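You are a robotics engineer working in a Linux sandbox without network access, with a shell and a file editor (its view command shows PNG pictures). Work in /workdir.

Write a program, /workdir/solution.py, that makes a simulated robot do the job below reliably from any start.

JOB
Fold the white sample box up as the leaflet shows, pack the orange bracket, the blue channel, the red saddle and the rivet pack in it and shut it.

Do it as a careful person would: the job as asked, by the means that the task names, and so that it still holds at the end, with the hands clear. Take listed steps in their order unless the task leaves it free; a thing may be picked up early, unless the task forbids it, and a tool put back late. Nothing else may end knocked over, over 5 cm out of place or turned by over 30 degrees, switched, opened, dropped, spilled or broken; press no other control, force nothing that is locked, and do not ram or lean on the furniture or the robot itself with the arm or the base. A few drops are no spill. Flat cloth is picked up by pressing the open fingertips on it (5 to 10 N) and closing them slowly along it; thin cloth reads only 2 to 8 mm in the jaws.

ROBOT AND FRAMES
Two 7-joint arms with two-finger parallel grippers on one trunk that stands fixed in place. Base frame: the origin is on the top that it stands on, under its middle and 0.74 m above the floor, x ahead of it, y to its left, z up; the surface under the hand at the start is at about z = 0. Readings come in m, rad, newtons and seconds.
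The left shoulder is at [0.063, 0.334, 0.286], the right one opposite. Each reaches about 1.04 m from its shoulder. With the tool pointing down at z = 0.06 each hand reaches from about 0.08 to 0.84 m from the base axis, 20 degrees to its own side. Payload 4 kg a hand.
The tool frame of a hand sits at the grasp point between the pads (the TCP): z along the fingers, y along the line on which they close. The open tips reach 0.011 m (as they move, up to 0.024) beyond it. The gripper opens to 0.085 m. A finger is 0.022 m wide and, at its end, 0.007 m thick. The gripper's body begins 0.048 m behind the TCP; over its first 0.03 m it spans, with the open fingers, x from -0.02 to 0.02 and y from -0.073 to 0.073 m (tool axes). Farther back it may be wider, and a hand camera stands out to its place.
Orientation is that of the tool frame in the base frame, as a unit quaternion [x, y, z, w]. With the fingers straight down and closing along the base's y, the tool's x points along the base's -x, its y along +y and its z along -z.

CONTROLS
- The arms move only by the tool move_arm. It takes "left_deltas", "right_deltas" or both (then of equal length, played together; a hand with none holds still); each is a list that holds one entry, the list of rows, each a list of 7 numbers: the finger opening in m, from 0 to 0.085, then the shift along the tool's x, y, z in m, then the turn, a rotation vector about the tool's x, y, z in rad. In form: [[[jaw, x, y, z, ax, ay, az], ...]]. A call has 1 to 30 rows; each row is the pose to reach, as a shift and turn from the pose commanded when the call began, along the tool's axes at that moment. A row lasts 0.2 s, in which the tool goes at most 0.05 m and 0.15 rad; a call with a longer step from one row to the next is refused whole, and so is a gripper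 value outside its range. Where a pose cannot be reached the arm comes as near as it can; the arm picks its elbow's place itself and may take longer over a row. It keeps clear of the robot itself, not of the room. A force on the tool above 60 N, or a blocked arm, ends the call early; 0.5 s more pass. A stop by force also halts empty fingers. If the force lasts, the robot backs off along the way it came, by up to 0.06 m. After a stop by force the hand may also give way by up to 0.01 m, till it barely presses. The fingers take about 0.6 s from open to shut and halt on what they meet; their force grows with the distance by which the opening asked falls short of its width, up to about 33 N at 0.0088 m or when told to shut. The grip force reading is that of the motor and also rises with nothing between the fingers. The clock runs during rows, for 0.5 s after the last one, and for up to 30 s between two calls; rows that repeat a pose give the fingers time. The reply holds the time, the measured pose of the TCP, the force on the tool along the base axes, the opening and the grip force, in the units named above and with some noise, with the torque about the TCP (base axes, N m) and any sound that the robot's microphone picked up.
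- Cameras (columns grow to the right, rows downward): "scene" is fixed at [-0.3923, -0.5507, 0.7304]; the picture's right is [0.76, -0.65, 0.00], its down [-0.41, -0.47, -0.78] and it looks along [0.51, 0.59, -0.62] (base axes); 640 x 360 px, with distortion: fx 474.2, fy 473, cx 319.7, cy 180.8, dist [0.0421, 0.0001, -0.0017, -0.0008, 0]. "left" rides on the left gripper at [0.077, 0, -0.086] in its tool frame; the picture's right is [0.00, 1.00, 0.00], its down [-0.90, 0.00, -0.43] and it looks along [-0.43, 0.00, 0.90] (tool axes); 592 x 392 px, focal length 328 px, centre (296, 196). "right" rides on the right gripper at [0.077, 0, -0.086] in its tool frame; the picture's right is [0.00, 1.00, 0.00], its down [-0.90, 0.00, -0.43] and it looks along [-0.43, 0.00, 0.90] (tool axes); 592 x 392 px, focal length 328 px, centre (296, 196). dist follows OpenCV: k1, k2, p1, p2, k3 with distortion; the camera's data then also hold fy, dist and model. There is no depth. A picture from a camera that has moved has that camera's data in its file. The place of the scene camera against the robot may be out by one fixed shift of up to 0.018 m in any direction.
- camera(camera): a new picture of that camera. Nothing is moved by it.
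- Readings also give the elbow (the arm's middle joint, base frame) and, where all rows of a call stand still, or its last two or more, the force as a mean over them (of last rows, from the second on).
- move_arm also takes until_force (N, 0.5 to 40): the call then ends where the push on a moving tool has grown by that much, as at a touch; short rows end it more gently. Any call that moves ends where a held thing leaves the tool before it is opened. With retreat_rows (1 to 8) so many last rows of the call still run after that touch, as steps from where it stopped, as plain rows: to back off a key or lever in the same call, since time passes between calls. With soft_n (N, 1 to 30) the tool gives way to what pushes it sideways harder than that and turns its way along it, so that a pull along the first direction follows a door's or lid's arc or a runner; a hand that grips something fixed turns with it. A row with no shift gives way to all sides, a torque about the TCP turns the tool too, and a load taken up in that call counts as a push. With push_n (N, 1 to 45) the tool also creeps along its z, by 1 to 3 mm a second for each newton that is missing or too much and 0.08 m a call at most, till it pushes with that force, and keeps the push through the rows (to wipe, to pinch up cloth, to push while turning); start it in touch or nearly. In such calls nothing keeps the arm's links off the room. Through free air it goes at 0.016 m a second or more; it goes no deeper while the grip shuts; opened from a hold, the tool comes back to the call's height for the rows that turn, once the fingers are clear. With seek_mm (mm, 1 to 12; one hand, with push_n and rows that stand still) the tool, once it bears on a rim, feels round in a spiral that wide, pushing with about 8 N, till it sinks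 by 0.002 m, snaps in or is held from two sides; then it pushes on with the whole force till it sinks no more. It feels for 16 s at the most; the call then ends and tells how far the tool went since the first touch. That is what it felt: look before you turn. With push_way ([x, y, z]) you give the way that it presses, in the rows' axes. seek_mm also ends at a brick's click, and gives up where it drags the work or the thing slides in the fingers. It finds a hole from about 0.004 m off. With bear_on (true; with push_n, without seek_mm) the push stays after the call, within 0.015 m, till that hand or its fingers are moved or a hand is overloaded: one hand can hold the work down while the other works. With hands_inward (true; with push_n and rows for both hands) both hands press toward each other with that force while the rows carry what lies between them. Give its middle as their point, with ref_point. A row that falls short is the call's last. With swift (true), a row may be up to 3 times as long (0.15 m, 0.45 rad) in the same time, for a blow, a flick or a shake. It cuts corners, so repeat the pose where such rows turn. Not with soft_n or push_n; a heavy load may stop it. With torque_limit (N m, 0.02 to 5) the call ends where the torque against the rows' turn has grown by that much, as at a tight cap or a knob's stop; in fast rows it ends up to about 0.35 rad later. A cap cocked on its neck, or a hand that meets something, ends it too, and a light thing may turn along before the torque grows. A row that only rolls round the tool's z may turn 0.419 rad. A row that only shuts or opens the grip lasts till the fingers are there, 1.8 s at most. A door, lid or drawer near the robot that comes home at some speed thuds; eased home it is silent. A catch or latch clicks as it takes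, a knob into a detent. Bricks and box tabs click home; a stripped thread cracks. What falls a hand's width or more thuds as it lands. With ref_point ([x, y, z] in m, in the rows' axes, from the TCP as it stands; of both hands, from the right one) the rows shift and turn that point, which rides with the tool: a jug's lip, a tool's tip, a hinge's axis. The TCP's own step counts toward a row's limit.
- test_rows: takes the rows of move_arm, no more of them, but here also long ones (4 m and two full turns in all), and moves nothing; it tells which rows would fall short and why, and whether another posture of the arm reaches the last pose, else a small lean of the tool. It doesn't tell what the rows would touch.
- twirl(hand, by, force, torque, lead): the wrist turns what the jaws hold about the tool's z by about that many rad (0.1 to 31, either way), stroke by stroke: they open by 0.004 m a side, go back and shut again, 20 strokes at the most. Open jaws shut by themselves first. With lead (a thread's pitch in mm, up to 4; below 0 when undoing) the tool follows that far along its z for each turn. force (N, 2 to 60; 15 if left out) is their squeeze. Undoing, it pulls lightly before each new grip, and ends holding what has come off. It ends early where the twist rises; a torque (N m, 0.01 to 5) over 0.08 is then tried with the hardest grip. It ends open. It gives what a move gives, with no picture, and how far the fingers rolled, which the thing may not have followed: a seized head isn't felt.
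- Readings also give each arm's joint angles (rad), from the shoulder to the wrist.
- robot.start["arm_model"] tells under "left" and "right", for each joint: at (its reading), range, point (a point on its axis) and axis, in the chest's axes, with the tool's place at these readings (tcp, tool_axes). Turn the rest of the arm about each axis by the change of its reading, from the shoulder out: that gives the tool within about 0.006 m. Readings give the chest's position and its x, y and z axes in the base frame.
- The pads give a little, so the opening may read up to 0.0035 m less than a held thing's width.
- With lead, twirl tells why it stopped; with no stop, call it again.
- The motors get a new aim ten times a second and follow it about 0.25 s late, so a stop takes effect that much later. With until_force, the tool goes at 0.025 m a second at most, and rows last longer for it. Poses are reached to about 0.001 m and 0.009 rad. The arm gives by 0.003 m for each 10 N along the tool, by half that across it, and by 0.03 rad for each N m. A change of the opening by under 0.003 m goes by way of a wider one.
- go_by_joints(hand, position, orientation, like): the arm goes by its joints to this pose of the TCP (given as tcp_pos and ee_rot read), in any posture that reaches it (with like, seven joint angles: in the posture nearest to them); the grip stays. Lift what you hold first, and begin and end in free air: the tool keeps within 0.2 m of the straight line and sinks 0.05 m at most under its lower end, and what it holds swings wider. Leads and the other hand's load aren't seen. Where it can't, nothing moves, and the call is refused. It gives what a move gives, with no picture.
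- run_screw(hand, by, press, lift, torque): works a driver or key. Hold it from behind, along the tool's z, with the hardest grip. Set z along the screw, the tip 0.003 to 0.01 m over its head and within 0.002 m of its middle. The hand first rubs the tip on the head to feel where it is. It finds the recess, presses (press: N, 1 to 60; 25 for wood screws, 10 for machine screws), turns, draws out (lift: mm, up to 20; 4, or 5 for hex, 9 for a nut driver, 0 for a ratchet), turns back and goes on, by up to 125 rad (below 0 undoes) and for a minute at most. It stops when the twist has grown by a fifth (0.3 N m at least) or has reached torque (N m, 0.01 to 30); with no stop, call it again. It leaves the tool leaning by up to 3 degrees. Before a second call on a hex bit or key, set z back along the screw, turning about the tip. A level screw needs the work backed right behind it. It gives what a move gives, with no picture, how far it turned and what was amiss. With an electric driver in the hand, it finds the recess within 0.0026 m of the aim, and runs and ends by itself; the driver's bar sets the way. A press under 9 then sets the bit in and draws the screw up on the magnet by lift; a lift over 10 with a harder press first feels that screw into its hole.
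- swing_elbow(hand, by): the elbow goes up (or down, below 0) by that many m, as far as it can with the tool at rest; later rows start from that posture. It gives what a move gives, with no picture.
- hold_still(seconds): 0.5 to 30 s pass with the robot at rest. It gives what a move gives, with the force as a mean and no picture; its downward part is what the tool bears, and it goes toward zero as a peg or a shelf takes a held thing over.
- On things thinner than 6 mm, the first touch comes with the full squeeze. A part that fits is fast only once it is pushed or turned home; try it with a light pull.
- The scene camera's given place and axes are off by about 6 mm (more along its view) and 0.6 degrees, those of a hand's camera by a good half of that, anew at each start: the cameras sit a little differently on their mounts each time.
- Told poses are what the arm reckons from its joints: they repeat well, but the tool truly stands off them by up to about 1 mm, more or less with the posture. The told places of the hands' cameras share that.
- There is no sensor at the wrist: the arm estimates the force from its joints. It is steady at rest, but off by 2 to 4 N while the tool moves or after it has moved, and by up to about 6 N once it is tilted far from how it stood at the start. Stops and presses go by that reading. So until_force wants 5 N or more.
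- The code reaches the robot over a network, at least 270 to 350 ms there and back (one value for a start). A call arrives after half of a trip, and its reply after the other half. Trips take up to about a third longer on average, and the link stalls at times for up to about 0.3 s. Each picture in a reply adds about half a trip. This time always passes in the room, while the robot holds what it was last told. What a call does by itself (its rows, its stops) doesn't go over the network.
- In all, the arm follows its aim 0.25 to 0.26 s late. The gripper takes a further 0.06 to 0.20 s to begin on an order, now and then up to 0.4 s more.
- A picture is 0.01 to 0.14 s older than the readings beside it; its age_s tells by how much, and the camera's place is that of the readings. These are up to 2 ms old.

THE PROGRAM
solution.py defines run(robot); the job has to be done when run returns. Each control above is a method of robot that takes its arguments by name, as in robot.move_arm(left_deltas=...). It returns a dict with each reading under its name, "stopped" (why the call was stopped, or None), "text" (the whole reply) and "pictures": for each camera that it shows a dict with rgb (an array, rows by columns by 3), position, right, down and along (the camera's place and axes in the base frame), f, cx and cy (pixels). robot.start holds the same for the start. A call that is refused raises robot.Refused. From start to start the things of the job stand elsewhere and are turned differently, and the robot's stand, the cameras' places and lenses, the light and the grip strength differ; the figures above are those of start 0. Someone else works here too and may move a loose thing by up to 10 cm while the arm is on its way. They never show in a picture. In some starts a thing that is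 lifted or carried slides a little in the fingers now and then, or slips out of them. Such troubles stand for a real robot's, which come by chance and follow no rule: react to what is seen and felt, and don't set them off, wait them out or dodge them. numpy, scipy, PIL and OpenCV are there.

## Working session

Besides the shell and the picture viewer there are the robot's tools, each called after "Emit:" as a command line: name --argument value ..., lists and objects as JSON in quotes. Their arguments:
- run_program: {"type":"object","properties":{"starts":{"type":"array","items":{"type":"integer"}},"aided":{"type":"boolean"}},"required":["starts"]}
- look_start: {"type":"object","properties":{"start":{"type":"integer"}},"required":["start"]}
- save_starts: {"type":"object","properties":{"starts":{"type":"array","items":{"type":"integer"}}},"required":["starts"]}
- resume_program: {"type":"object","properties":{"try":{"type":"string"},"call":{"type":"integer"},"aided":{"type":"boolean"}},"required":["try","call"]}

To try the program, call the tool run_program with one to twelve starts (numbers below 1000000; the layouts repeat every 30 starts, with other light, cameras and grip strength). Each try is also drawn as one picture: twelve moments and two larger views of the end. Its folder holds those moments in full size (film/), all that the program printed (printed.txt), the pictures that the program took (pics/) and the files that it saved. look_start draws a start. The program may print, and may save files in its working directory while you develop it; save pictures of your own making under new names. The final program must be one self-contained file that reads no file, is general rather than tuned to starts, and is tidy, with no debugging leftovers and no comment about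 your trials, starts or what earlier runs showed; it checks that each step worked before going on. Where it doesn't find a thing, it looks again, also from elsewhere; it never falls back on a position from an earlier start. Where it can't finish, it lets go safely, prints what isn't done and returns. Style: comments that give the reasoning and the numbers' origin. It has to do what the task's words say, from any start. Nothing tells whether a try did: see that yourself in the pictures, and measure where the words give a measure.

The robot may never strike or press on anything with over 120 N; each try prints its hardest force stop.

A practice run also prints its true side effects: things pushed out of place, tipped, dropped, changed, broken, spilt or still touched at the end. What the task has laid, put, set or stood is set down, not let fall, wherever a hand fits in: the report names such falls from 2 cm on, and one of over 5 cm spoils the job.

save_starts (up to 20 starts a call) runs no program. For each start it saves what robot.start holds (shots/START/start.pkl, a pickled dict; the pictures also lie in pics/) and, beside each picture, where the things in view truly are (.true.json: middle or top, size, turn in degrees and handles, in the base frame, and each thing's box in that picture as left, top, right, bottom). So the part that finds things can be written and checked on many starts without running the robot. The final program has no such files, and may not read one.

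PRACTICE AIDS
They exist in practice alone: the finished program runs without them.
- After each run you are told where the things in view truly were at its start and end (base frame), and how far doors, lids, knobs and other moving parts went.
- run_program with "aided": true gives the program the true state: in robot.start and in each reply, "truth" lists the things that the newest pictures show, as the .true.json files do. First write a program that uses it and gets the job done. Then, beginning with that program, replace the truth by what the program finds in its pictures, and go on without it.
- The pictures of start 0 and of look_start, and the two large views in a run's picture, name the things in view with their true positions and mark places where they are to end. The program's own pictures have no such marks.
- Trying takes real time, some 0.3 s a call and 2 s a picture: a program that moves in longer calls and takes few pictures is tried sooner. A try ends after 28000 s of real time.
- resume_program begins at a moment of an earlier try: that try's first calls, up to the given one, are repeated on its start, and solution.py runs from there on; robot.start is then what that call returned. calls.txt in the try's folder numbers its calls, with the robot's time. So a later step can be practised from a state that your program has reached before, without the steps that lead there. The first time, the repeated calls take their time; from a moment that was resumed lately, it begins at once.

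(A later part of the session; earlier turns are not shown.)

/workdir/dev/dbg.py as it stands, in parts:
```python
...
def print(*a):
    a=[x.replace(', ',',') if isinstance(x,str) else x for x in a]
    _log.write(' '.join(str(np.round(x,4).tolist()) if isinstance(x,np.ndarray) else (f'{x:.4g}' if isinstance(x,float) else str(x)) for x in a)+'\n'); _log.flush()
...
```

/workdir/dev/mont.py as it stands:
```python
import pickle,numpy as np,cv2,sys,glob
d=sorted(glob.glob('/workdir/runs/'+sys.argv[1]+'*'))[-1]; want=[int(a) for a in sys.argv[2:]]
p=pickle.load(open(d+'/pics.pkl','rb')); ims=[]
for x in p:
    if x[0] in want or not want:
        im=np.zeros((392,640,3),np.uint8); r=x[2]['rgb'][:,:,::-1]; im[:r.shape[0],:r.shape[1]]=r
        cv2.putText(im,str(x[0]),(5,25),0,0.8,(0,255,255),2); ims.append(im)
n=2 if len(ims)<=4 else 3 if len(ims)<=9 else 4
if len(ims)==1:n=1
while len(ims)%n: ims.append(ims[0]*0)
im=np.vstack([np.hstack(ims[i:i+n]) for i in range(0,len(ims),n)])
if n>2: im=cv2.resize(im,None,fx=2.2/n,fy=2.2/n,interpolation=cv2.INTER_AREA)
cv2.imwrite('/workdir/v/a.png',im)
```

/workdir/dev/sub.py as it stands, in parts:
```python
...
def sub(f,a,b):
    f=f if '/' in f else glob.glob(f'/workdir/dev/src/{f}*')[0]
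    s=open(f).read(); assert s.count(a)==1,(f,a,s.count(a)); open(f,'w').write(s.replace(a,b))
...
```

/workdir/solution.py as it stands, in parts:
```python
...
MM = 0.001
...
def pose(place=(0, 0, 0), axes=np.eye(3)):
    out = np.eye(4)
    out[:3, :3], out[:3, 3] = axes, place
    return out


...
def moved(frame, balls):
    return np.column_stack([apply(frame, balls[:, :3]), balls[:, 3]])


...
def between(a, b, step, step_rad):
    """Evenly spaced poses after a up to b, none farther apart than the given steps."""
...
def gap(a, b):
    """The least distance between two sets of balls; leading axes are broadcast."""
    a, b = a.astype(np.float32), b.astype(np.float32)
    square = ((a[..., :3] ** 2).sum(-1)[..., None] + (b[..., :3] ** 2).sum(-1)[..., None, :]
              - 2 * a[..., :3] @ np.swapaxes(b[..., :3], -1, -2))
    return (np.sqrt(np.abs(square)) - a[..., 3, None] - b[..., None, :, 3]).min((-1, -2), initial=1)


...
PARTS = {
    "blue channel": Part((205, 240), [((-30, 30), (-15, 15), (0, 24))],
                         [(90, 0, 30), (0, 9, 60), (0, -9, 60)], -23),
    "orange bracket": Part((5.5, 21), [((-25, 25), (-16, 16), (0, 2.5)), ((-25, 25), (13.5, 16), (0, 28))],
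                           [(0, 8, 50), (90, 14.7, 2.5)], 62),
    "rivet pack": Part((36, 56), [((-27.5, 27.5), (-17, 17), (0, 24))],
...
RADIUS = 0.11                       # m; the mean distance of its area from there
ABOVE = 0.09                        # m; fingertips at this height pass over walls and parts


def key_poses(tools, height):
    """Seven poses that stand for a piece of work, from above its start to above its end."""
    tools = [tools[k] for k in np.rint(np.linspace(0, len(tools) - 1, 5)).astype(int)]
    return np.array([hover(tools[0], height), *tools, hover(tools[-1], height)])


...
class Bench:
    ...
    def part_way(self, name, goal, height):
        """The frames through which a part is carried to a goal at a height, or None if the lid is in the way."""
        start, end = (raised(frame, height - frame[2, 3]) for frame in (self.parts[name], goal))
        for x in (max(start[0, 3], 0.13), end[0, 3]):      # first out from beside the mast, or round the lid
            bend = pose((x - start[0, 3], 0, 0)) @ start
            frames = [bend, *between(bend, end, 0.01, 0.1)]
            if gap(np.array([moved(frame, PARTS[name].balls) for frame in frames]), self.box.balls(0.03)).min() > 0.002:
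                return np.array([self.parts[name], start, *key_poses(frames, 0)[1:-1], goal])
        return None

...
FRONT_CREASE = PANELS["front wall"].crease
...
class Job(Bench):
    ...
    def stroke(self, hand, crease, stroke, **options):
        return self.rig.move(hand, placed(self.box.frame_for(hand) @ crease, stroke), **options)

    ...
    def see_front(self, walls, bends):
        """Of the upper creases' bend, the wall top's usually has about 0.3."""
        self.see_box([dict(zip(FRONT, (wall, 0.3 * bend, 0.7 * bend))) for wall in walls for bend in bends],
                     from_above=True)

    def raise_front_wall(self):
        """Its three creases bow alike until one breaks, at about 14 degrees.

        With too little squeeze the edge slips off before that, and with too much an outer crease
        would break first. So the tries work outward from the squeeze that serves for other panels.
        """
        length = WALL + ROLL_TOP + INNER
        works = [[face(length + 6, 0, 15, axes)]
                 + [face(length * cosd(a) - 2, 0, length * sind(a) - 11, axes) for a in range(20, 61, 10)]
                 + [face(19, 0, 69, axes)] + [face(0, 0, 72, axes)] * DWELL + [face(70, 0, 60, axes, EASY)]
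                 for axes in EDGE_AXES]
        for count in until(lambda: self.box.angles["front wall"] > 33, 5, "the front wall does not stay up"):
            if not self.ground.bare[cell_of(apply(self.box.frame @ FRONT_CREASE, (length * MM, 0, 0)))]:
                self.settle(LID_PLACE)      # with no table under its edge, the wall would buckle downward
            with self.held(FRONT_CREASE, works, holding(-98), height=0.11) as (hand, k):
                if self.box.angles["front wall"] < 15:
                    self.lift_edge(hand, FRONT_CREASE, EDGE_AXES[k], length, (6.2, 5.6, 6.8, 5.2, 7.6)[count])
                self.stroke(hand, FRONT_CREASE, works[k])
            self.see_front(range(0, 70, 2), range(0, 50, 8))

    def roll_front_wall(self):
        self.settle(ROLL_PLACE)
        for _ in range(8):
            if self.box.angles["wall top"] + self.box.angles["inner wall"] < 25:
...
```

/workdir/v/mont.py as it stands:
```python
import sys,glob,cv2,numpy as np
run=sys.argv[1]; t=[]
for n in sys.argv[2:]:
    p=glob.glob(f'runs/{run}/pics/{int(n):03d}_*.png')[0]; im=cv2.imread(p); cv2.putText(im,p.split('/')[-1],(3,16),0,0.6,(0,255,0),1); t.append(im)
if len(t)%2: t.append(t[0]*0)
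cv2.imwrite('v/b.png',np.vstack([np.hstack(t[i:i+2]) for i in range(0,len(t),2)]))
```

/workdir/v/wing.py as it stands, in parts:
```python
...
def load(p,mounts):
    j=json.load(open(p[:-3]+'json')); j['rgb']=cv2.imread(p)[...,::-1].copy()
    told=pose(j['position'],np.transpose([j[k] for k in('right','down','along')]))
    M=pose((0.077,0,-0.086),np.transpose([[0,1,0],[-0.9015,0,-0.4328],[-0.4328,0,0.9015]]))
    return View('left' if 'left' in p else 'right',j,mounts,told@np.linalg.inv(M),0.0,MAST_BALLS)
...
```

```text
truly, at the start (base frame, m): white sample box middle [0.135, 0.078, 0.002], turned -80.0 degrees; orange bracket middle [0.421, 0.341, 0.014], turned 178.0 degrees; white sample box inside top [0.137, 0.079, 0.003], turned -80.0 degrees; blue channel middle [0.257, 0.285, 0.012], turned 50.0 degrees; red saddle middle [0.142, -0.194, 0.012], turned 24.0 degrees; rivet pack middle [0.253, 0.367, 0.012], turned 1.0 degrees; leaflet middle [0.489, 0.03, 0.133], turned -92.0 degrees; white sample box lid flap middle [0.353, 0.115, 0.002], turned to 0.0 degrees (shut 90.0, open 0.0); white sample box right lid wing middle [0.305, -0.001, 0.002], turned to 0.0 degrees (shut 90.0, open 0.0); white sample box lid middle [0.285, 0.104, 0.002], turned to -0.0 degrees (shut 90.0, open 0.0); duct tape middle [0.54, 0.57, 0.024], turned -90.0 degrees; white sample box right back ear middle [0.231, -0.023, 0.002], turned to 0.0 degrees (shut 90.0, open 0.0); white sample box back wall middle [0.213, 0.091, 0.002], turned to -0.0 degrees (shut 90.0, open 0.0); white sample box left lid wing middle [0.27, 0.209, 0.002], turned to 0.0 degrees (shut 90.0, open 0.0); white sample box left back ear middle [0.193, 0.205, 0.002], turned to 0.0 degrees (shut 90.0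, open 0.0); white sample box right side middle [0.154, -0.036, 0.002], turned to 0.0 degrees (shut 90.0, open 0.0)
truly, at the end (base frame, m): white sample box inside top [0.218, -0.082, 0.003], turned 15.0 degrees; white sample box wall top middle [0.233, -0.138, 0.041], turned to 87.4 degrees (shut 90.0, open 0.0); leaflet middle [0.489, 0.03, 0.133], turned -92.0 degrees; white sample box front wall middle [0.234, -0.141, 0.021], turned to 89.2 degrees (shut 90.0, open 0.0); white sample box inner wall middle [0.232, -0.134, 0.022], turned to 91.6 degrees (shut 90.0, open 0.0); white sample box lid flap middle [0.231, -0.131, 0.022], turned to 87.1 degrees (shut 90.0, open 0.0); white sample box right lid wing middle [0.307, -0.057, 0.024], turned to 91.3 degrees (shut 90.0, open 0.0); white sample box right side middle [0.312, -0.059, 0.021], turned to 89.3 degrees (shut 90.0, open 0.0); white sample box lid middle [0.217, -0.078, 0.039], turned to 92.8 degrees (shut 90.0, open 0.0); white sample box back wall middle [0.204, -0.026, 0.021], turned to 89.2 degrees (shut 90.0, open 0.0); white sample box left lid wing middle [0.129, -0.103, 0.024], turned to 91.0 degrees (shut 90.0, open 0.0); white sample box left side middle [0.125, -0.108, 0.021], turned to 89.2 degrees (shut 90.0, open 0.0)
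truly, parts that move: white sample box lid flap turns from 90 (shut) to 0 (open) degrees: 0 at the start, 0 to 107 on the way, 87.1 at the end; white sample box right lid wing turns from 90 (shut) to 0 (open) degrees: 0 at the start, -0.1 to 160.9 on the way, 91.3 at the end; white sample box lid turns from 90 (shut) to 0 (open) degrees: -0 at the start, -0.1 to 92.8 on the way, 92.8 at the end; white sample box right back ear turns from 90 (shut) to 0 (open) degrees: 0 at the start, -39.2 to 151.3 on the way, 89.4 at the end; white sample box back wall turns from 90 (shut) to 0 (open) degrees: -0 at the start, -0.6 to 90.7 on the way, 89.2 at the end; white sample box left lid wing turns from 90 (shut) to 0 (open) degrees: 0 at the start, 0 to 160.1 on the way, 91 at the end; white sample box left back ear turns from 90 (shut) to 0 (open) degrees: 0 at the start, -38.1 to 157 on the way, 89.4 at the end; white sample box right side turns from 90 (shut) to 0 (open) degrees: 0 at the start, 0 to 150 on the way, 89.3 at the end
Broke off a try: stopped in row 28 (left hand): the held thing left the tool; the commanded pose is now the measured one
The box is folded, packed and shut.

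start 171: the program ran to its end; ended at 1563 s after 551 calls; force stops 0; side effects: none; picture: runs/094_start171/film.png
truly, at the start (base frame, m): white sample box middle [0.16, 0.093, 0.002], turned 70.0 degrees; orange bracket middle [0.187, -0.194, 0.014], turned -172.0 degrees; white sample box inside top [0.158, 0.094, 0.003], turned 70.0 degrees; blue channel middle [0.103, -0.145, 0.012], turned 146.0 degrees; red saddle middle [0.21, 0.373, 0.012], turned 45.0 degrees; rivet pack middle [0.009, -0.14, 0.012], turned -45.0 degrees; white sample box inner wall middle [0.277, 0.051, 0.002], turned to 0.0 degrees (shut 90.0, open 0.0); white sample box wall top middle [0.255, 0.059, 0.002], turned to -0.0 degrees (shut 90.0, open 0.0); white sample box left front ear middle [0.195, -0.043, 0.002], turned to 0.0 degrees (shut 90.0, open 0.0); white sample box front wall middle [0.234, 0.066, 0.002], turned to -0.0 degrees (shut 90.0, open 0.0); white sample box right front ear middle [0.275, 0.175, 0.002], turned to 0.0 degrees (shut 90.0, open 0.0); white sample box left side middle [0.12, -0.016, 0.002], turned to 0.0 degrees (shut 90.0, open 0.0); white sample box right side middle [0.2, 0.203, 0.002], turned to 0.0 degrees (shut 90.0, open 0.0)
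truly, at the end (base frame, m): white sample box inside top [0.219, -0.083, 0.003], turned 15.0 degrees; white sample box wall top middle [0.234, -0.139, 0.041], turned to 85.6 degrees (shut 90.0, open 0.0); white sample box front wall middle [0.235, -0.142, 0.021], turned to 89.2 degrees (shut 90.0, open 0.0); white sample box inner wall middle [0.233, -0.135, 0.022], turned to 93.4 degrees (shut 90.0, open 0.0); white sample box lid flap middle [0.232, -0.131, 0.022], turned to 87.6 degrees (shut 90.0, open 0.0); white sample box right lid wing middle [0.308, -0.058, 0.025], turned to 90.4 degrees (shut 90.0, open 0.0); white sample box right side middle [0.313, -0.06, 0.021], turned to 89.5 degrees (shut 90.0, open 0.0); white sample box lid middle [0.218, -0.079, 0.039], turned to 92.3 degrees (shut 90.0, open 0.0); white sample box right back ear middle [0.277, -0.011, 0.021], turned to 89.4 degrees (shut 90.0, open 0.0); white sample box back wall middle [0.204, -0.027, 0.021], turned to 89.3 degrees (shut 90.0, open 0.0); white sample box left side middle [0.126, -0.11, 0.021], turned to 89.1 degrees (shut 90.0, open 0.0)
truly, parts that move: white sample box inner wall turns from 90 (shut) to 0 (open) degrees: 0 at the start, -2.3 to 122.3 on the way, 93.4 at the end; white sample box wall top turns from 90 (shut) to 0 (open) degrees: -0 at the start, -2.1 to 88.3 on the way, 85.6 at the end; white sample box left front ear turns from 90 (shut) to 0 (open) degrees: 0 at the start, -38 to 148.9 on the way, 89.5 at the end; white sample box front wall turns from 90 (shut) to 0 (open) degrees: -0 at the start, -0.4 to 90.7 on the way, 89.2 at the end; white sample box right front ear turns from 90 (shut) to 0 (open) degrees: 0 at the start, -38.7 to 156 on the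 way, 89.5 at the end; white sample box left side turns from 90 (shut) to 0 (open) degrees: 0 at the start, 0 to 148.6 on the way, 89.1 at the end; white sample box right side turns from 90 (shut) to 0 (open) degrees: 0 at the start, -0.9 to 148.7 on the way, 89.5 at the end; white sample box back wall turns from 90 (shut) to 0 (open) degrees: -0 at the start, -0.4 to 90.7 on the way, 89.3 at the end
The box is folded, packed and shut.

start 172: the program ran to its end; ended at 1810 s after 647 calls; force stops 1, the hardest at 60 N; side effects: none; picture: runs/094_start172/film.png
truly, at the start (base frame, m): white sample box middle [0.12, -0.159, 0.002], turned -84.0 degrees; orange bracket middle [0.085, 0.202, 0.014], turned -147.0 degrees; white sample box inside top [0.121, -0.158, 0.003], turned -84.0 degrees; blue channel middle [0.266, 0.2, 0.012], turned -100.0 degrees; red saddle middle [0.186, -0.341, 0.012], turned -49.0 degrees; rivet pack middle [0.173, 0.094, 0.012], turned 29.0 degrees; leaflet middle [0.484, -0.144, 0.133], turned -90.0 degrees; white sample box right lid wing middle [0.284, -0.249, 0.002], turned to 0.0 degrees (shut 90.0, open 0.0); white sample box lid flap middle [0.34, -0.137, 0.002], turned to 0.0 degrees (shut 90.0, open 0.0); white sample box lid middle [0.271, -0.143, 0.002], turned to -0.0 degrees (shut 90.0, open 0.0); duct tape middle [0.54, 0.37, 0.024], turned -90.0 degrees; white sample box right back ear middle [0.209, -0.266, 0.002], turned to 0.0 degrees (shut 90.0, open 0.0); white sample box left lid wing middle [0.263, -0.038, 0.002], turned to 0.0 degrees (shut 90.0, open 0.0)
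truly, at the end (base frame, m): white sample box inside top [0.219, -0.083, 0.003], turned 15.0 degrees; leaflet middle [0.484, -0.144, 0.133], turned -90.0 degrees; white sample box wall top middle [0.234, -0.138, 0.041], turned to 87.2 degrees (shut 90.0, open 0.0); white sample box front wall middle [0.234, -0.142, 0.021], turned to 89.2 degrees (shut 90.0, open 0.0); white sample box inner wall middle [0.233, -0.135, 0.022], turned to 91.7 degrees (shut 90.0, open 0.0); white sample box lid flap middle [0.232, -0.131, 0.023], turned to 87.9 degrees (shut 90.0, open 0.0); white sample box right lid wing middle [0.307, -0.057, 0.025], turned to 90.0 degrees (shut 90.0, open 0.0); white sample box right side middle [0.313, -0.059, 0.021], turned to 89.1 degrees (shut 90.0, open 0.0); white sample box lid middle [0.218, -0.079, 0.039], turned to 92.1 degrees (shut 90.0, open 0.0); white sample box back wall middle [0.204, -0.027, 0.021], turned to 89.3 degrees (shut 90.0, open 0.0); duct tape middle [0.54, 0.37, 0.024], turned -90.0 degrees; white sample box left lid wing middle [0.129, -0.105, 0.025], turned to 89.7 degrees (shut 90.0, open 0.0); white sample box left side middle [0.126, -0.109, 0.021], turned to 89.1 degrees (shut 90.0, open 0.0)
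truly, parts that move: white sample box right lid wing turns from 90 (shut) to 0 (open) degrees: 0 at the start, -0.1 to 158.8 on the way, 90 at the end; white sample box lid flap turns from 90 (shut) to 0 (open) degrees: 0 at the start, 0 to 108.4 on the way, 87.9 at the end; white sample box lid turns from 90 (shut) to 0 (open) degrees: -0 at the start, -0.1 to 92.1 on the way, 92.1 at the end; white sample box right back ear turns from 90 (shut) to 0 (open) degrees: 0 at the start, -38.1 to 150.2 on the way, 89.4 at the end; white sample box left lid wing turns from 90 (shut) to 0 (open) degrees: 0 at the start, 0 to 157.6 on the way, 89.7 at the end; white sample box back wall turns from 90 (shut) to 0 (open) degrees: -0 at the start, -0.7 to 90.7 on the way, 89.3 at the end; white sample box left back ear turns from 90 (shut) to 0 (open) degrees: 0 at the start, -40 to 158.2 on the way, 89.4 at the end; white sample box right side turns from 90 (shut) to 0 (open) degrees: 0 at the start, -0.1 to 149.6 on the way, 89.1 at the end
Broke off a try: the red saddle is not properly between the fingers
Broke off a try: a pose is out of reach
Broke off a try: a pose is out of reach
Broke off a try: a pose is out of reach
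Broke off a try: stopped in row 28 (right hand): the force on the tool passed its limit at 60 N (the readings are from after the stop); the commanded pose is now the measured one
Trouble: the right back ear does not stay in
Broke off a try: stopped in row 13 (right hand): the held thing left the tool; the commanded pose is now the measured one
The box is folded, packed and shut.
```

```bash
cd /workdir; tail -95 runs/094_start165/calls.txt | awk '{printf "%s:%s ",$1,substr($4,1,2)}'; echo; python3 - <<'EOF'
import glob,json
pics=sorted(glob.glob('runs/094_start165/pics/*.json'),key=lambda p:int(p.split('/')[-1].split('_')[0]))[-44:]
for p in pics:
    j=json.load(open(p)); print(p.split('/')[-1][:5],[round(x,2) for x in j['position']],end=' | ')
EOF
```

```text
637:mo 638:mo 639:mo 640:mo 641:mo 642:mo 643:mo 644:ca 645:ca 646:ca 647:mo 648:go 649:go 650:ca 651:ca 652:go 653:go 654:ca 655:ca 656:go 657:go 658:ca 659:ca 660:go 661:go 662:ca 663:ca 664:go 665:go 666:ca 667:ca 668:go 669:go 670:ca 671:ca 672:go 673:go 674:mo 675:ca 676:mo 677:mo 678:mo 679:mo 680:mo 681:mo 682:mo 683:mo 684:ca 685:mo 686:mo 687:mo 688:mo 689:mo 690:go 691:go 692:ca 693:ca 694:go 695:go 696:ca 697:ca 698:go 699:go 700:ca 701:ca 702:go 703:go 704:ca 705:ca 706:mo 707:mo 708:mo 709:mo 710:go 711:go 712:ca 713:ca 714:go 715:go 716:ca 717:ca 718:go 719:go 720:ca 721:ca 722:go 723:go 724:ca 725:ca 726:mo 727:mo 728:mo 729:mo 730:go 731:go 
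658_r [0.53, -0.42, 0.57] | 661_l [0.27, 0.08, 0.22] | 662_r [0.53, -0.42, 0.57] | 669_l [0.37, 0.02, 0.22] | 670_r [0.53, -0.42, 0.57] | 677_r [0.23, 0.4, 0.21] | 686_r [0.33, 0.1, 0.21] | 687_l [0.48, 0.36, 0.35] | 688_r [0.33, 0.1, 0.21] | 691_r [0.32, 0.12, 0.27] | 695_r [0.57, 0.09, 0.19] | 704_r [0.26, 0.08, 0.19] | 705_l [0.48, 0.36, 0.35] | 706_r [0.26, 0.08, 0.19] | 710_l [0.42, 0.15, 0.59] | 711_r [0.42, -0.15, 0.59] | 714_l [0.35, 0.15, 0.53] | 715_r [0.35, -0.15, 0.53] | 719_l [0.42, 0.15, 0.59] | 720_r [0.42, -0.15, 0.59] | 723_l [0.35, 0.15, 0.53] | 724_r [0.35, -0.15, 0.53] | 727_l [0.42, 0.15, 0.59] | 728_r [0.42, -0.15, 0.59] | 731_l [0.35, 0.15, 0.53] | 732_r [0.35, -0.15, 0.53] | 736_r [0.26, 0.11, 0.21] | 745_r [0.25, 0.25, 0.21] | 753_l [0.44, 0.2, 0.39] | 754_r [0.44, -0.2, 0.39] | 757_l [0.35, 0.13, 0.35] | 758_r [0.35, -0.13, 0.35] | 762_l [0.42, 0.15, 0.59] | 763_r [0.42, -0.15, 0.59] | 766_l [0.35, 0.15, 0.53] | 767_r [0.35, -0.15, 0.53] | 774_l [0.44, 0.2, 0.39] | 775_r [0.44, -0.2, 0.39] | 778_l [0.35, 0.13, 0.35] | 779_r [0.35, -0.13, 0.35] | 782_l [0.42, 0.15, 0.59] | 783_r [0.42, -0.15, 0.59] | 786_l [0.35, 0.15, 0.53] | 787_r [0.35, -0.15, 0.53] | 
```

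```bash
cd /workdir; python3 v/mont.py 094_start165 687 691 695 704 710 714
```

```text
(no output)
```

View /workdir/v/b.png

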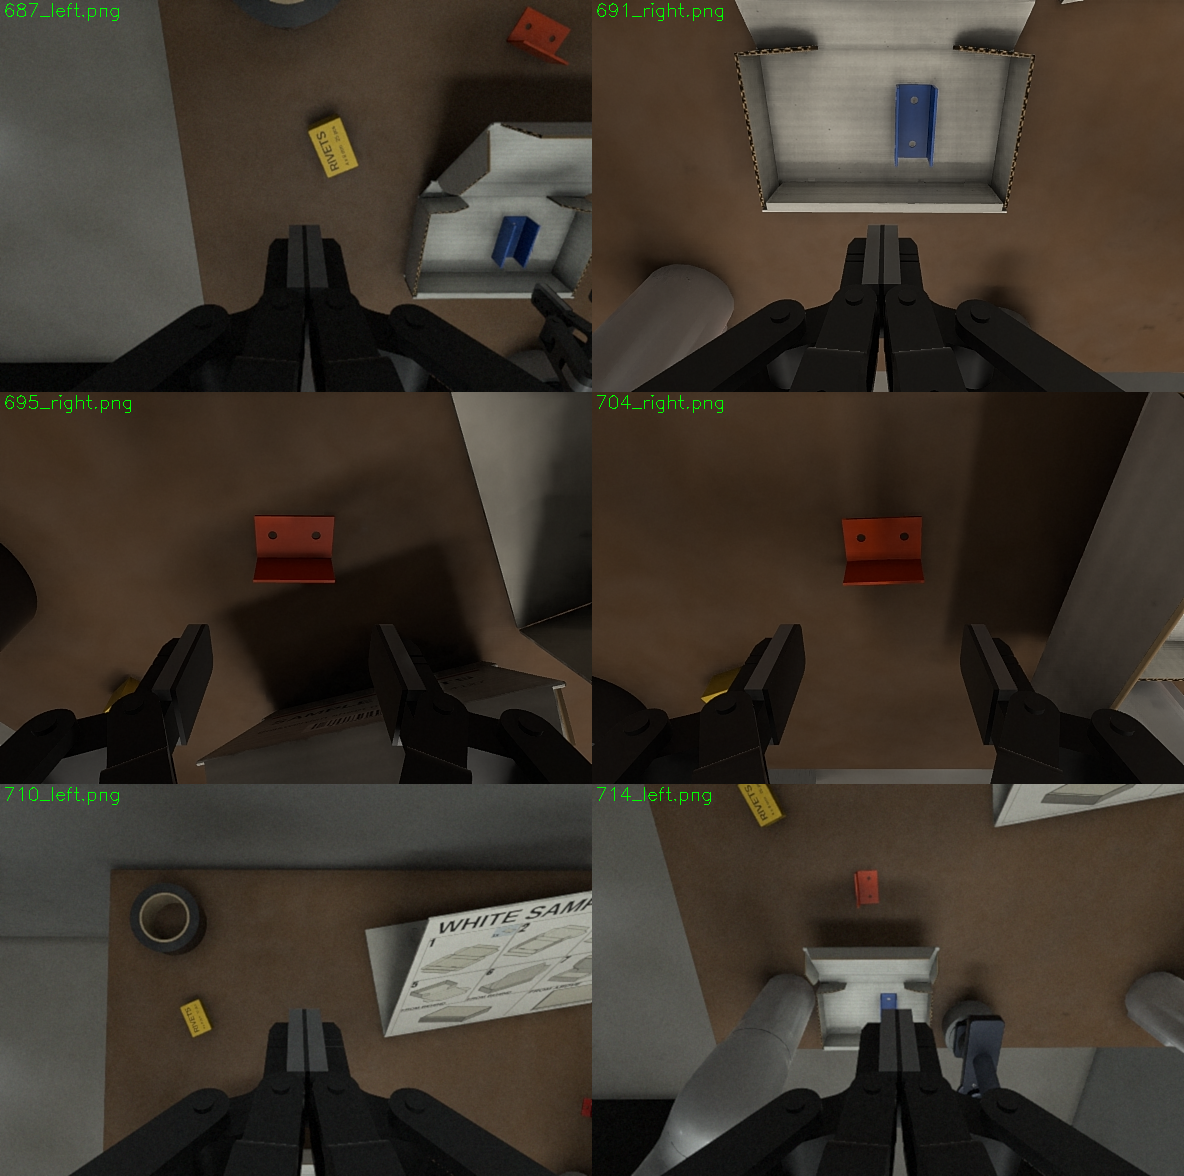

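```bash
cd /workdir; grep -h -A12 -E "^def (gap|between|moved|finger_balls)" dev/src/*.py; grep -h -B1 -A6 "^HAND_BALLS" dev/src/*.py; grep -h -B22 -A8 "out of reach" dev/src/30_rig.py; python3 - <<'EOF'
import glob,json
for run in ['094_start160','088_start116']:
    pics=sorted(glob.glob(f'runs/{run}/pics/*left.json'),key=lambda p:int(p.split('/')[-1].split('_')[0]))
    print(run,[p.split('/')[-1][:3] for p in pics if abs(json.load(open(p))['position'][1]-0.13)<0.003 and abs(json.load(open(p))['position'][2]-0.351)<0.004])
EOF
```

```text
def moved(frame, balls):
    return np.column_stack([apply(frame, balls[:, :3]), balls[:, 3]])


def apart(a, b):
    """How much two frames on the table differ, in m; a turn counts as at 0.1 m from their origin."""
    return np.linalg.norm(a[:2, 3] - b[:2, 3]) + 0.1 * np.linalg.norm(a[:2, 0] - b[:2, 0])


def raised(frame, height):
    return pose(UP * height) @ frame


def between(a, b, step, step_rad):
    """Evenly spaced poses after a up to b, none farther apart than the given steps."""
    spin = Rotation.from_matrix(a[:3, :3].T @ b[:3, :3]).as_rotvec()
    shift = b[:3, 3] - a[:3, 3]
    n = int(max(np.linalg.norm(shift) / step, np.linalg.norm(spin) / step_rad)) + 1
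    return [pose(a[:3, 3] + shift * k / n, a[:3, :3] @ Rotation.from_rotvec(spin * k / n).as_matrix())
            for k in range(1, n + 1)]


--
def gap(a, b):
    """The least distance between two sets of balls; leading axes are broadcast."""
    a, b = a.astype(np.float32), b.astype(np.float32)
    square = ((a[..., :3] ** 2).sum(-1)[..., None] + (b[..., :3] ** 2).sum(-1)[..., None, :]
              - 2 * a[..., :3] @ np.swapaxes(b[..., :3], -1, -2))
    return (np.sqrt(np.abs(square)) - a[..., 3, None] - b[..., None, :, 3]).min((-1, -2), initial=1)


def finger_corners(jaw=0.0):
    """The corners of both fingers' ends in the tool frame: the pads and their thicker backing."""
    return np.array([[x, side * (jaw / 2 + y), tip_length(jaw) - back] for x in (-0.011, 0.011) for side in (-1, 1)
                     for y, back in ((0.0065, 0), (0.012, 0.006))])

--
def finger_balls(jaw):
    """The fingers and their links more finely than in HAND_BALLS, for work between things."""
    rows = ((0.005, 0.005, 0.006), (0.005, 0.007, 0.022), (0.012, 0.012, 0.044), (0.012, 0.024, 0.048))
    return np.array([[x * i, (jaw / 2 + y) * j, tip_length(jaw) - back, 0.007]
                     for x, y, back in rows for i in (-1, 1) for j in (-1, 1)])


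def hand_axes(camera_way, lean=(0, 0)):
    """Tool axes, pointing down: the camera faces camera_way, then the wrist leans toward x and y (degrees)."""
    upright = turn(UP, camera_way)[:3, :3] * [1, -1, -1]
    return Rotation.from_rotvec(np.radians([-lean[1], lean[0], 0])).as_matrix() @ upright


# balls; both are measured from side views.
HAND_BALLS = MM * np.vstack([
    [[0, 0, 8, 16], [0, 0, -20, 22], [0, 45, -55, 24], [0, -45, -55, 24], [0, 0, -70, 26],
     [82, 0, -97, 22], [-40, 0, -100, 22], [55, 22, -152, 30], [55, -22, -152, 30]],
    beads((0, 0, -125), (0, 0, -265), 39, 5)])
MAST_BALLS = MM * np.vstack([
    [[5, 0, 30, 50], [52, 14, 108, 24], [52, -14, 108, 24]],
    beads((5, 0, 118), (-140, 0, 720), 22, 16), [[-120, 0, 840, 80]]])
    @contextlib.contextmanager
    def attempt(self):
        """Cuts a stretch of work short at a trouble; the check that follows it decides how to go on."""
        try:
            yield
        except Trouble as why:
            print("Broke off a try:", why)
            self.failed += self.began

    def play(self, paths, **options):
        """Runs rows of (pose, jaw), a list for each moving hand; tells whether a touch ended them."""
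        count = max(len(path) for path in paths.values())
        paths = {h: path + path[-1:] * (count - len(path)) for h, path in paths.items()}
        first = 0
        while first < count:
            rows = {h: self.rows(h, path[first:first + 30]) for h, path in paths.items()}
            n = min(len(r) for r in rows.values())
            self.now = self.robot.move_arm(**{h + "_deltas": [r[:n]] for h, r in rows.items()}, **options)
            self.clicks += self.now["text"].count("click")
            first += n
            for h, path in paths.items():
                self.aim[h], self.jaw[h] = path[first - 1]
            short = "out of reach" in self.now["text"]
            if short or self.now["stopped"]:
                # The robot then counts its next rows from where the hand has got to.
                for h in paths:
                    self.aim[h] = self.tool(h)
                if short or "until_force" not in options:
                    raise Trouble(self.now["stopped"] or "a pose is out of reach")
                return True
        return False

    def rows(self, hand, path):
        """The first part of a path as rows, as far as a rotation vector tells its turn clearly."""
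        rows = []
        for tool, jaw in path:
            step = np.linalg.inv(self.aim[hand]) @ tool
094_start160 ['300', '319', '339', '358', '377', '390', '409', '428', '447', '466', '485', '498', '517', '520', '528', '549', '552', '560', '816', '818']
088_start116 ['241', '261', '280', '300', '319', '332', '351', '385', '388', '396', '647', '649']
```

```bash
cd /workdir; python3 - <<'EOF'
import glob,cv2,numpy as np
t=[]
for n in [300,319,339,358,377,409,428,447,466,485,517,549]:
    im=cv2.imread(f'runs/094_start160/pics/{n}_left.png')[60:290,300:592]; im=np.ascontiguousarray(im); cv2.putText(im,str(n),(3,16),0,0.6,(0,255,0),1); t.append(im)
cv2.imwrite('v/b.png',np.vstack([np.hstack(t[i:i+4]) for i in range(0,12,4)]))
EOF
grep -n -A14 "^def face" dev/src/50_strokes.py; grep -n -B3 -A3 "^EDGE_AXES" dev/src/50_strokes.py; grep -n -A9 "^def holding" dev/src/50_strokes.py; grep -n "failed\|began" dev/src/*.py
```

```text
16:def face(x, y, z, axes, pace=2 * SLOW):
17-    """The shut fingers with their inward side at x and their lowest corner at z."""
18-    tool = tip(x, y, z, axes)[0]
19-    tool[0, 3] += MM * x - apply(tool, finger_corners()[::2])[:, 0].min()
20-    return tool, 0, pace
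21-
22-
23-def corner(x, z, axes, side, pace=2 * SLOW):
24-    """The shut fingers with the inward (side -1) or outward (1) edge of their tips at x and z."""
25-    edge = axes @ [0.011 * side * np.sign(axes[0, 0]), 0, tip_length(0)]
26-    return pose(MM * np.array([x, 0, z]) - edge, axes), 0, pace
27-
28-
29-def middle(x, y, z, axes, jaw=0):
30-    """The point midway between the fingertips at a place, with an opening in mm."""
5-# side. A crease springs back to about 0.55 of the angle that it was held at, so a panel that is
6-# to stand by itself is folded to some 150 degrees, held for 3 s and let back slowly.
7-
8:EDGE_AXES = [hand_axes(way, (0, lean)) for lean in (0, 12, -12) for way in (0, 180)]
9-DWELL = 15      # rows
10-
11-
34:def holding(x, ys=(0,), leans=(15, 25, 35), asides=(0, -40, 40, -80, 80)):
35-    """Ways to hold the card down behind a crease, leaning away from the other hand."""
36-    return [[tip(x, y, CARD, hand_axes(way, (-lean * cosd(aside), lean * sind(aside))))]
37-            for lean in leans for y in ys for aside in asides for way in (180, 110, 250)]
38-
39-
40-def fold_up(axes, length, over):
41-    """Folds a panel that already stands off the table to an angle, and lets it come back."""
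42-    def on_back(angle, radius):
43-        cos, sin = cosd(angle), sind(angle)
dev/src/30_rig.py:28:        self.began, self.failed = [], []                   # (hand, pose) at the start of this work, and of failed work
dev/src/30_rig.py:52:            self.failed += self.began
dev/src/30_rig.py:137:        halved for a run that has failed, so that another one gets its turn.
dev/src/30_rig.py:147:        for failed_hand, tool in self.failed:
dev/src/30_rig.py:148:            ease[(np.abs(runs[:, 0] - tool).max((1, 2)) < 0.09) & (failed_hand == hand)] *= 0.5
dev/src/30_rig.py:234:        self.began, stops = [(hand, tool) for hand, (tool, _) in goals.items()], {}
```

View /workdir/v/b.png

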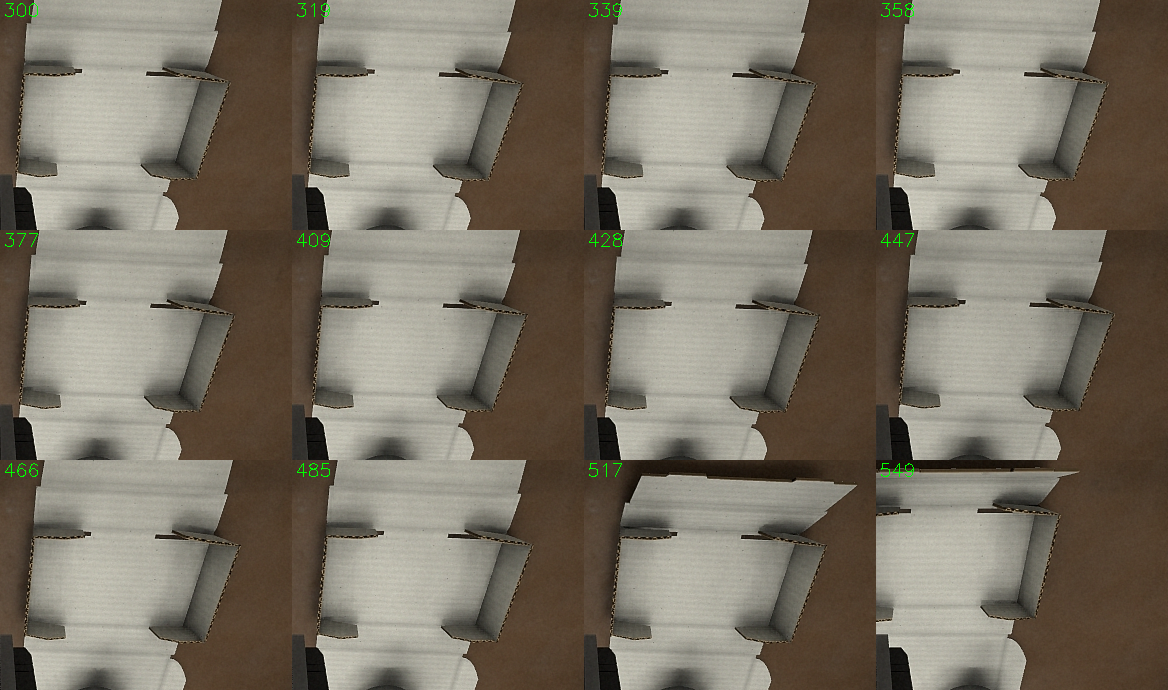

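```bash
cd /workdir; cat > v/lifts.py <<'EOF'
import glob,json,sys,numpy as np
for run in sorted(sum([glob.glob(f'runs/{b}_start*') for b in sys.argv[1:]],[])):
    pics=sorted(glob.glob(f'{run}/pics/*.json'),key=lambda p:int(p.split('/')[-1].split('_')[0]))
    J=[(int(p.split('/')[-1].split('_')[0]),json.load(open(p))) for p in pics]
    idx=[i for i,(n,j) in enumerate(J) if abs(j['position'][1]-0.13)<0.003 and abs(j['position'][2]-0.351)<0.004]
    out=[]
    for i in idx:
        l,r=J[i-2][1],J[i-1][1]
        if J[i][0]-J[i-3][0]>17 or J[i][0]-J[i-3][0]<11 or abs(l['position'][2]-0.39)<0.006: continue
        def tool(j):
            R=np.transpose([j[k] for k in('right','down','along')])@np.array([[0,1,0],[-0.9015,0,-0.4328],[-0.4328,0,0.9015]])
            return np.array(j['position'])-R@[0.077,0,-0.086],R
        (pl,Rl),(pr,Rr)=tool(l),tool(r)
        h,R=('L',Rl) if pl[0]>pr[0] else ('R',Rr)
        way=round(np.degrees(np.arctan2(R[1,0],R[0,0]))/10)*10
        if abs(abs(way)-90)>30: out.append(f'{h}{way}/{np.degrees(R[1,2]):.0f}')
    print(run[-3:],*out,end=' ; ')
EOF
python3 v/lifts.py 087 088 091 094; sed -n 128,200p dev/src/30_rig.py
```

```text
100 L180/-12 L180/-12 L0/-0 ; 101 R180/-12 R180/-12 L0/-0 ; 102 ; 103 R-180/-0 L0/0 L0/-0 ; 104 R0/-0 R0/-0 L0/-0 L0/-0 ; 105 L0/0 ; 106 ; 107 L0/0 ; 108 ; 109 L-180/-12 ; 110 R180/-0 L0/0 ; 111 ; 112 R180/-0 L0/0 ; 113 R180/0 L0/0 L0/-0 ; 114 L-180/-12 L0/0 L0/0 ; 115 R180/0 L-180/-12 L180/-12 L0/0 ; 116 ; 117 R180/-0 L0/-0 L0/0 ; 118 L0/0 ; 119 L0/0 ; 120 L0/-12 L0/-12 L0/-12 L0/-12 ; 121 L0/0 ; 122 L-180/0 L0/0 ; 123 L0/-0 L0/-0 L0/0 ; 124 ; 125 L20/0 ; 126 L180/-12 L180/-12 L180/-12 L0/0 ; 127 L0/0 L0/0 L0/0 ; 128 L-180/-12 L0/-0 L0/0 ; 129 L0/-0 ; 132 L0/-0 ; 134 R0/-0 L0/0 ; 135 L0/-0 ; 141 L0/-0 ; 146 L20/-19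 L20/-18 L20/-18 ; 152 L-180/0 L-180/-12 L-180/0 L0/0 ; 160 L180/-12 L180/-12 L180/-12 L180/-12 L180/-12 L180/-12 L180/-12 L180/-12 L180/-12 L180/-12 L180/-12 ; 161 L180/-12 L180/-12 L0/0 ; 162 ; 163 R180/0 L0/0 L0/0 ; 165 L20/0 ; 166 L0/0 ; 167 L0/0 ; 168 L0/0 ; 169 L180/-12 ; 170 R180/-0 L0/0 ; 171 ; 172 R-30/10 ;         return self.aim[hand], self.joints(hand)

    def at_work(self, hand):
        return self.aim[hand][2, 3] < LOW

    def rate(self, hand, runs):
        """Rates equally long runs of poses: for each its ease, its postures and the arm's balls in them.

        Ease is 0 at the very limit and 1 with 0.4 rad to the joints' ends and 30 mm of room. It is
        halved for a run that has failed, so that another one gets its turn.
        """
        arm, runs = self.arms[hand], np.asarray(runs)
        q = arm.postures(runs.reshape(-1, 4, 4)).reshape(-1, *runs.shape[:2], 7)
        ease = np.minimum(arm.leeway(q).min(2) / 0.4, 1)
        ease[np.abs(np.diff(q, axis=2)).max((2, 3), initial=0) > 3] = -1      # a joint would pass its end
        best = (ease - np.abs(arm.SWIVELS)[:, None] / 500).argmax(0), np.arange(len(runs))
        ease, balls = ease[best], arm.balls(q[best])
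        for k in np.flatnonzero(ease > 0):
            ease[k] = min(ease[k], self.clearance(hand, balls[k]).min() / AMPLE)
        for failed_hand, tool in self.failed:
            ease[(np.abs(runs[:, 0] - tool).max((1, 2)) < 0.09) & (failed_hand == hand)] *= 0.5
        return ease, q[best], balls

    def goal(self, hand, place, axes):
        """A pose and its posture; the place is given for the left hand and mirrored for the right."""
        tool = tip_at(np.multiply(place, [1, SIDE[hand], 1]), axes)
        return tool, self.rate(hand, [[tool]])[1][0, 0]

    def plan_one(self, runs, liking=0.0, hands=HANDS):
        """The best run and hand for it; the other hand makes room if it has to."""
        plans = []
        for hand in hands:
            ease, q, balls = self.rate(hand, runs)
            idle = other(hand)
            for cost, stop in enumerate([self.here(idle)] + ([] if self.at_work(idle) else self.rests[idle])):
                room = gap(balls, self.arms[idle].balls(stop[1])).min(1)
                both = np.minimum(ease, room / AMPLE - 0.3)
                score = both + np.where(both > 0, liking, -9) - 0.03 * cost
                k = score.argmax()
                plans.append(Plan(score[k], both[k], hand, k, None, {hand: (runs[k][0], q[k, 0]), idle: stop}))
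        return max(plans, key=lambda plan: plan.score)

    def plan_two(self, works, helps, liking):
        """The best pair of runs, one for each hand; liking has a row for each work and a column for each help.

        The helping hand leaves its first pose first and comes to its last pose last.
        """
        plans, steps = [], np.arange(len(works[0]))
        for hand in HANDS:
            (ease, q, balls), (ease2, q2, balls2) = self.rate(hand, works), self.rate(other(hand), helps)
            rows, columns = (np.argsort(-e - np.where(e > 0, liking.max(axis), -9), kind="stable")[:120]
                             for e, axis in ((ease, 1), (ease2, 0)))
            balls2 = balls2[columns][:, [0, 1, *steps[1:-1], -2, -1]]
            for i in rows:
                room = gap(balls[i, [0, *steps, -1]], balls2).min(1)
                both = np.minimum(np.minimum(ease[i], ease2[columns]), room / AMPLE)
                uncrossed = (works[i][1, 1, 3] - helps[columns, 1, 1, 3]) * self.arms[hand].shoulder[1]
                score = both + np.where(both > 0, liking[i, columns] + np.minimum(6 * uncrossed, 0), -9)
                j = columns[score.argmax()]
                goals = {hand: (works[i][0], q[i, 0]), other(hand): (helps[j][0], q2[j, 0])}
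                plans.append(Plan(score.max(), both[score.argmax()], hand, i, j, goals))
        return max(plans, key=lambda plan: plan.score)

    def way_costs(self, hand, stops, card):
        """What it costs a hand to go from each of its stops to each, for each stop of the other hand.

        A move costs more the farther the joints turn, and much more with less than 25 mm of room.
        """
        q, beside = (np.array([posture for _, posture in stops[h]]) for h in (hand, other(hand)))
        still, costs = self.arms[other(hand)].balls(beside)[:, None], np.zeros((len(q), len(q), len(beside)))
        for i, j in itertools.combinations(range(len(q)), 2):
            balls = self.arms[hand].balls(np.linspace(q[i], q[j], 24))
            room = min(self.clearance(hand, balls).min(), gap(balls, card).min(),
```

```bash
cd /workdir/dev; python3 - <<'EOF'
from sub import *
sub('55','''        for x in (max(start[0, 3], 0.13), end[0, 3]):      # first out from beside the mast, or round the lid
            bend = pose((x - start[0, 3], 0, 0)) @ start
            frames = [bend, *between(bend, end, 0.01, 0.1)]
            if gap(np.array([moved(frame, PARTS[name].balls) for frame in frames]), self.box.balls(0.03)).min() > 0.002:
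                return np.array([self.parts[name], start, *key_poses(frames, 0)[1:-1], goal])
''','''        x, y, _ = end[:3, 3] - start[:3, 3]
        for shift in ((max(0.13 - start[0, 3], 0), 0), (x, 0), (0, y)):      # first clear of the mast, or round the lid
            bend = pose((*shift, 0)) @ start
            frames = [bend, *between(bend, end, 0.01, 0.1)]
            whole = [start, *between(start, bend, 0.01, 0.1), *frames]
            part_room, hand_room = (gap(np.array([moved(frame, balls) for frame in whole]), self.box.balls(0.03))
                                    for balls in (PARTS[name].balls, CARRIER))
            # The hand leans away from a lid that is close at the start, but it must not come closer still.
            if part_room[1:].min() > 0.002 and hand_room.min() > min(hand_room[0], 0) - 0.002:
                return np.array([self.parts[name], start, *key_poses(frames, 0)[1:-1], goal])
''')
sub('55','''pass over walls and parts
''','''pass over walls and parts
CARRIER = MM * np.array([[0, 0, 42, 30], [0, 0, 110, 75]])      # balls round a hand that holds a part, in any grip
''')
sub('60','''                self.stroke(hand, FRONT_CREASE, works[k])
            self.see_front(range(0, 70, 2), range(0, 50, 8))
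''','''                self.stroke(hand, FRONT_CREASE, works[k])
            lift = [start for start in self.rig.began if start[0] == hand]
            self.see_front(range(0, 70, 2), range(0, 50, 8))
            if count % 2 and self.box.angles["front wall"] < 15:      # after two slips, another hand or lean is tried
                self.rig.failed += lift
''')
EOF
cd ..; dev/build.sh; python3 dev/lint.py; awk 'length>120' solution.py; sed -n 1,30p dev/fake.py; sed -n 225,256p dev/src/30_rig.py; ls shots | tr '\n' ' '
```

```text
module {'MOUNT', 'SWIVELS'}
undefined set()
import pickle,sys,os,builtins
class Fake:
    def __init__(s,n=3): s.start=pickle.load(open(f'/workdir/shots/{n}/start.pkl','rb'))
def load(path='/workdir/solution.py'):
    os.chdir('/tmp'); ns={}; exec(compile(open(path).read(),path,'exec'),ns); ns['print']=builtins.print; return ns
                      for hand, old, new in zip(HANDS, divmod(at, m), divmod(onward[at], m)) if new != old]
            at = onward[at]
        return costs[0], moves

    def travel(self, goals, card):
        """Takes empty hands, shut, to their (pose, posture), clear of each other and of the card's balls."""
        if any(self.jaw.values()):
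            self.play({h: [(self.aim[h], 0)] * 2 for h in HANDS})
        goals = {hand: goal for hand, goal in goals.items() if not np.array_equal(goal[0], self.aim[hand])}
        self.began, stops = [(hand, tool) for hand, (tool, _) in goals.items()], {}
        for hand in HANDS:
            ends = [self.here(hand), goals.get(hand, self.here(hand))]
            stops[hand] = ends if self.at_work(hand) else [*ends, *self.rests[hand], *self.detours(hand, ends)]
        for move in self.cheapest_way(stops, goals, card)[1]:
            self.jump(*move)

    def jump(self, hand, tool, like, splits=2):
        """Goes by the joints to a pose in free air; that also makes the aim exactly known."""
        try:
            self.now = self.robot.go_by_joints(hand=hand, position=tool[:3, 3].tolist(), like=like.tolist(),
                                               orientation=Rotation.from_matrix(tool[:3, :3]).as_quat().tolist())
        except self.robot.Refused as why:
            if not splits:
                raise Trouble(f"the {hand} arm finds no way: {why}") from None
            # A long way bulges more than the robot allows; its halves bulge a quarter as much.
            midway = (self.joints(hand) + like) / 2
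            self.jump(hand, self.arms[hand].tool(midway), midway, splits - 1)
            self.jump(hand, tool, like, splits - 1)
        self.aim[hand] = self.tool(hand) if self.now["stopped"] else tool
        if self.now["stopped"]:
            raise Trouble(self.now["stopped"])

0 1 10 11 12 13 14 15 16 17 18 19 2 20 21 22 23 24 25 26 27 28 29 3 4 5 6 7 8 9 
```

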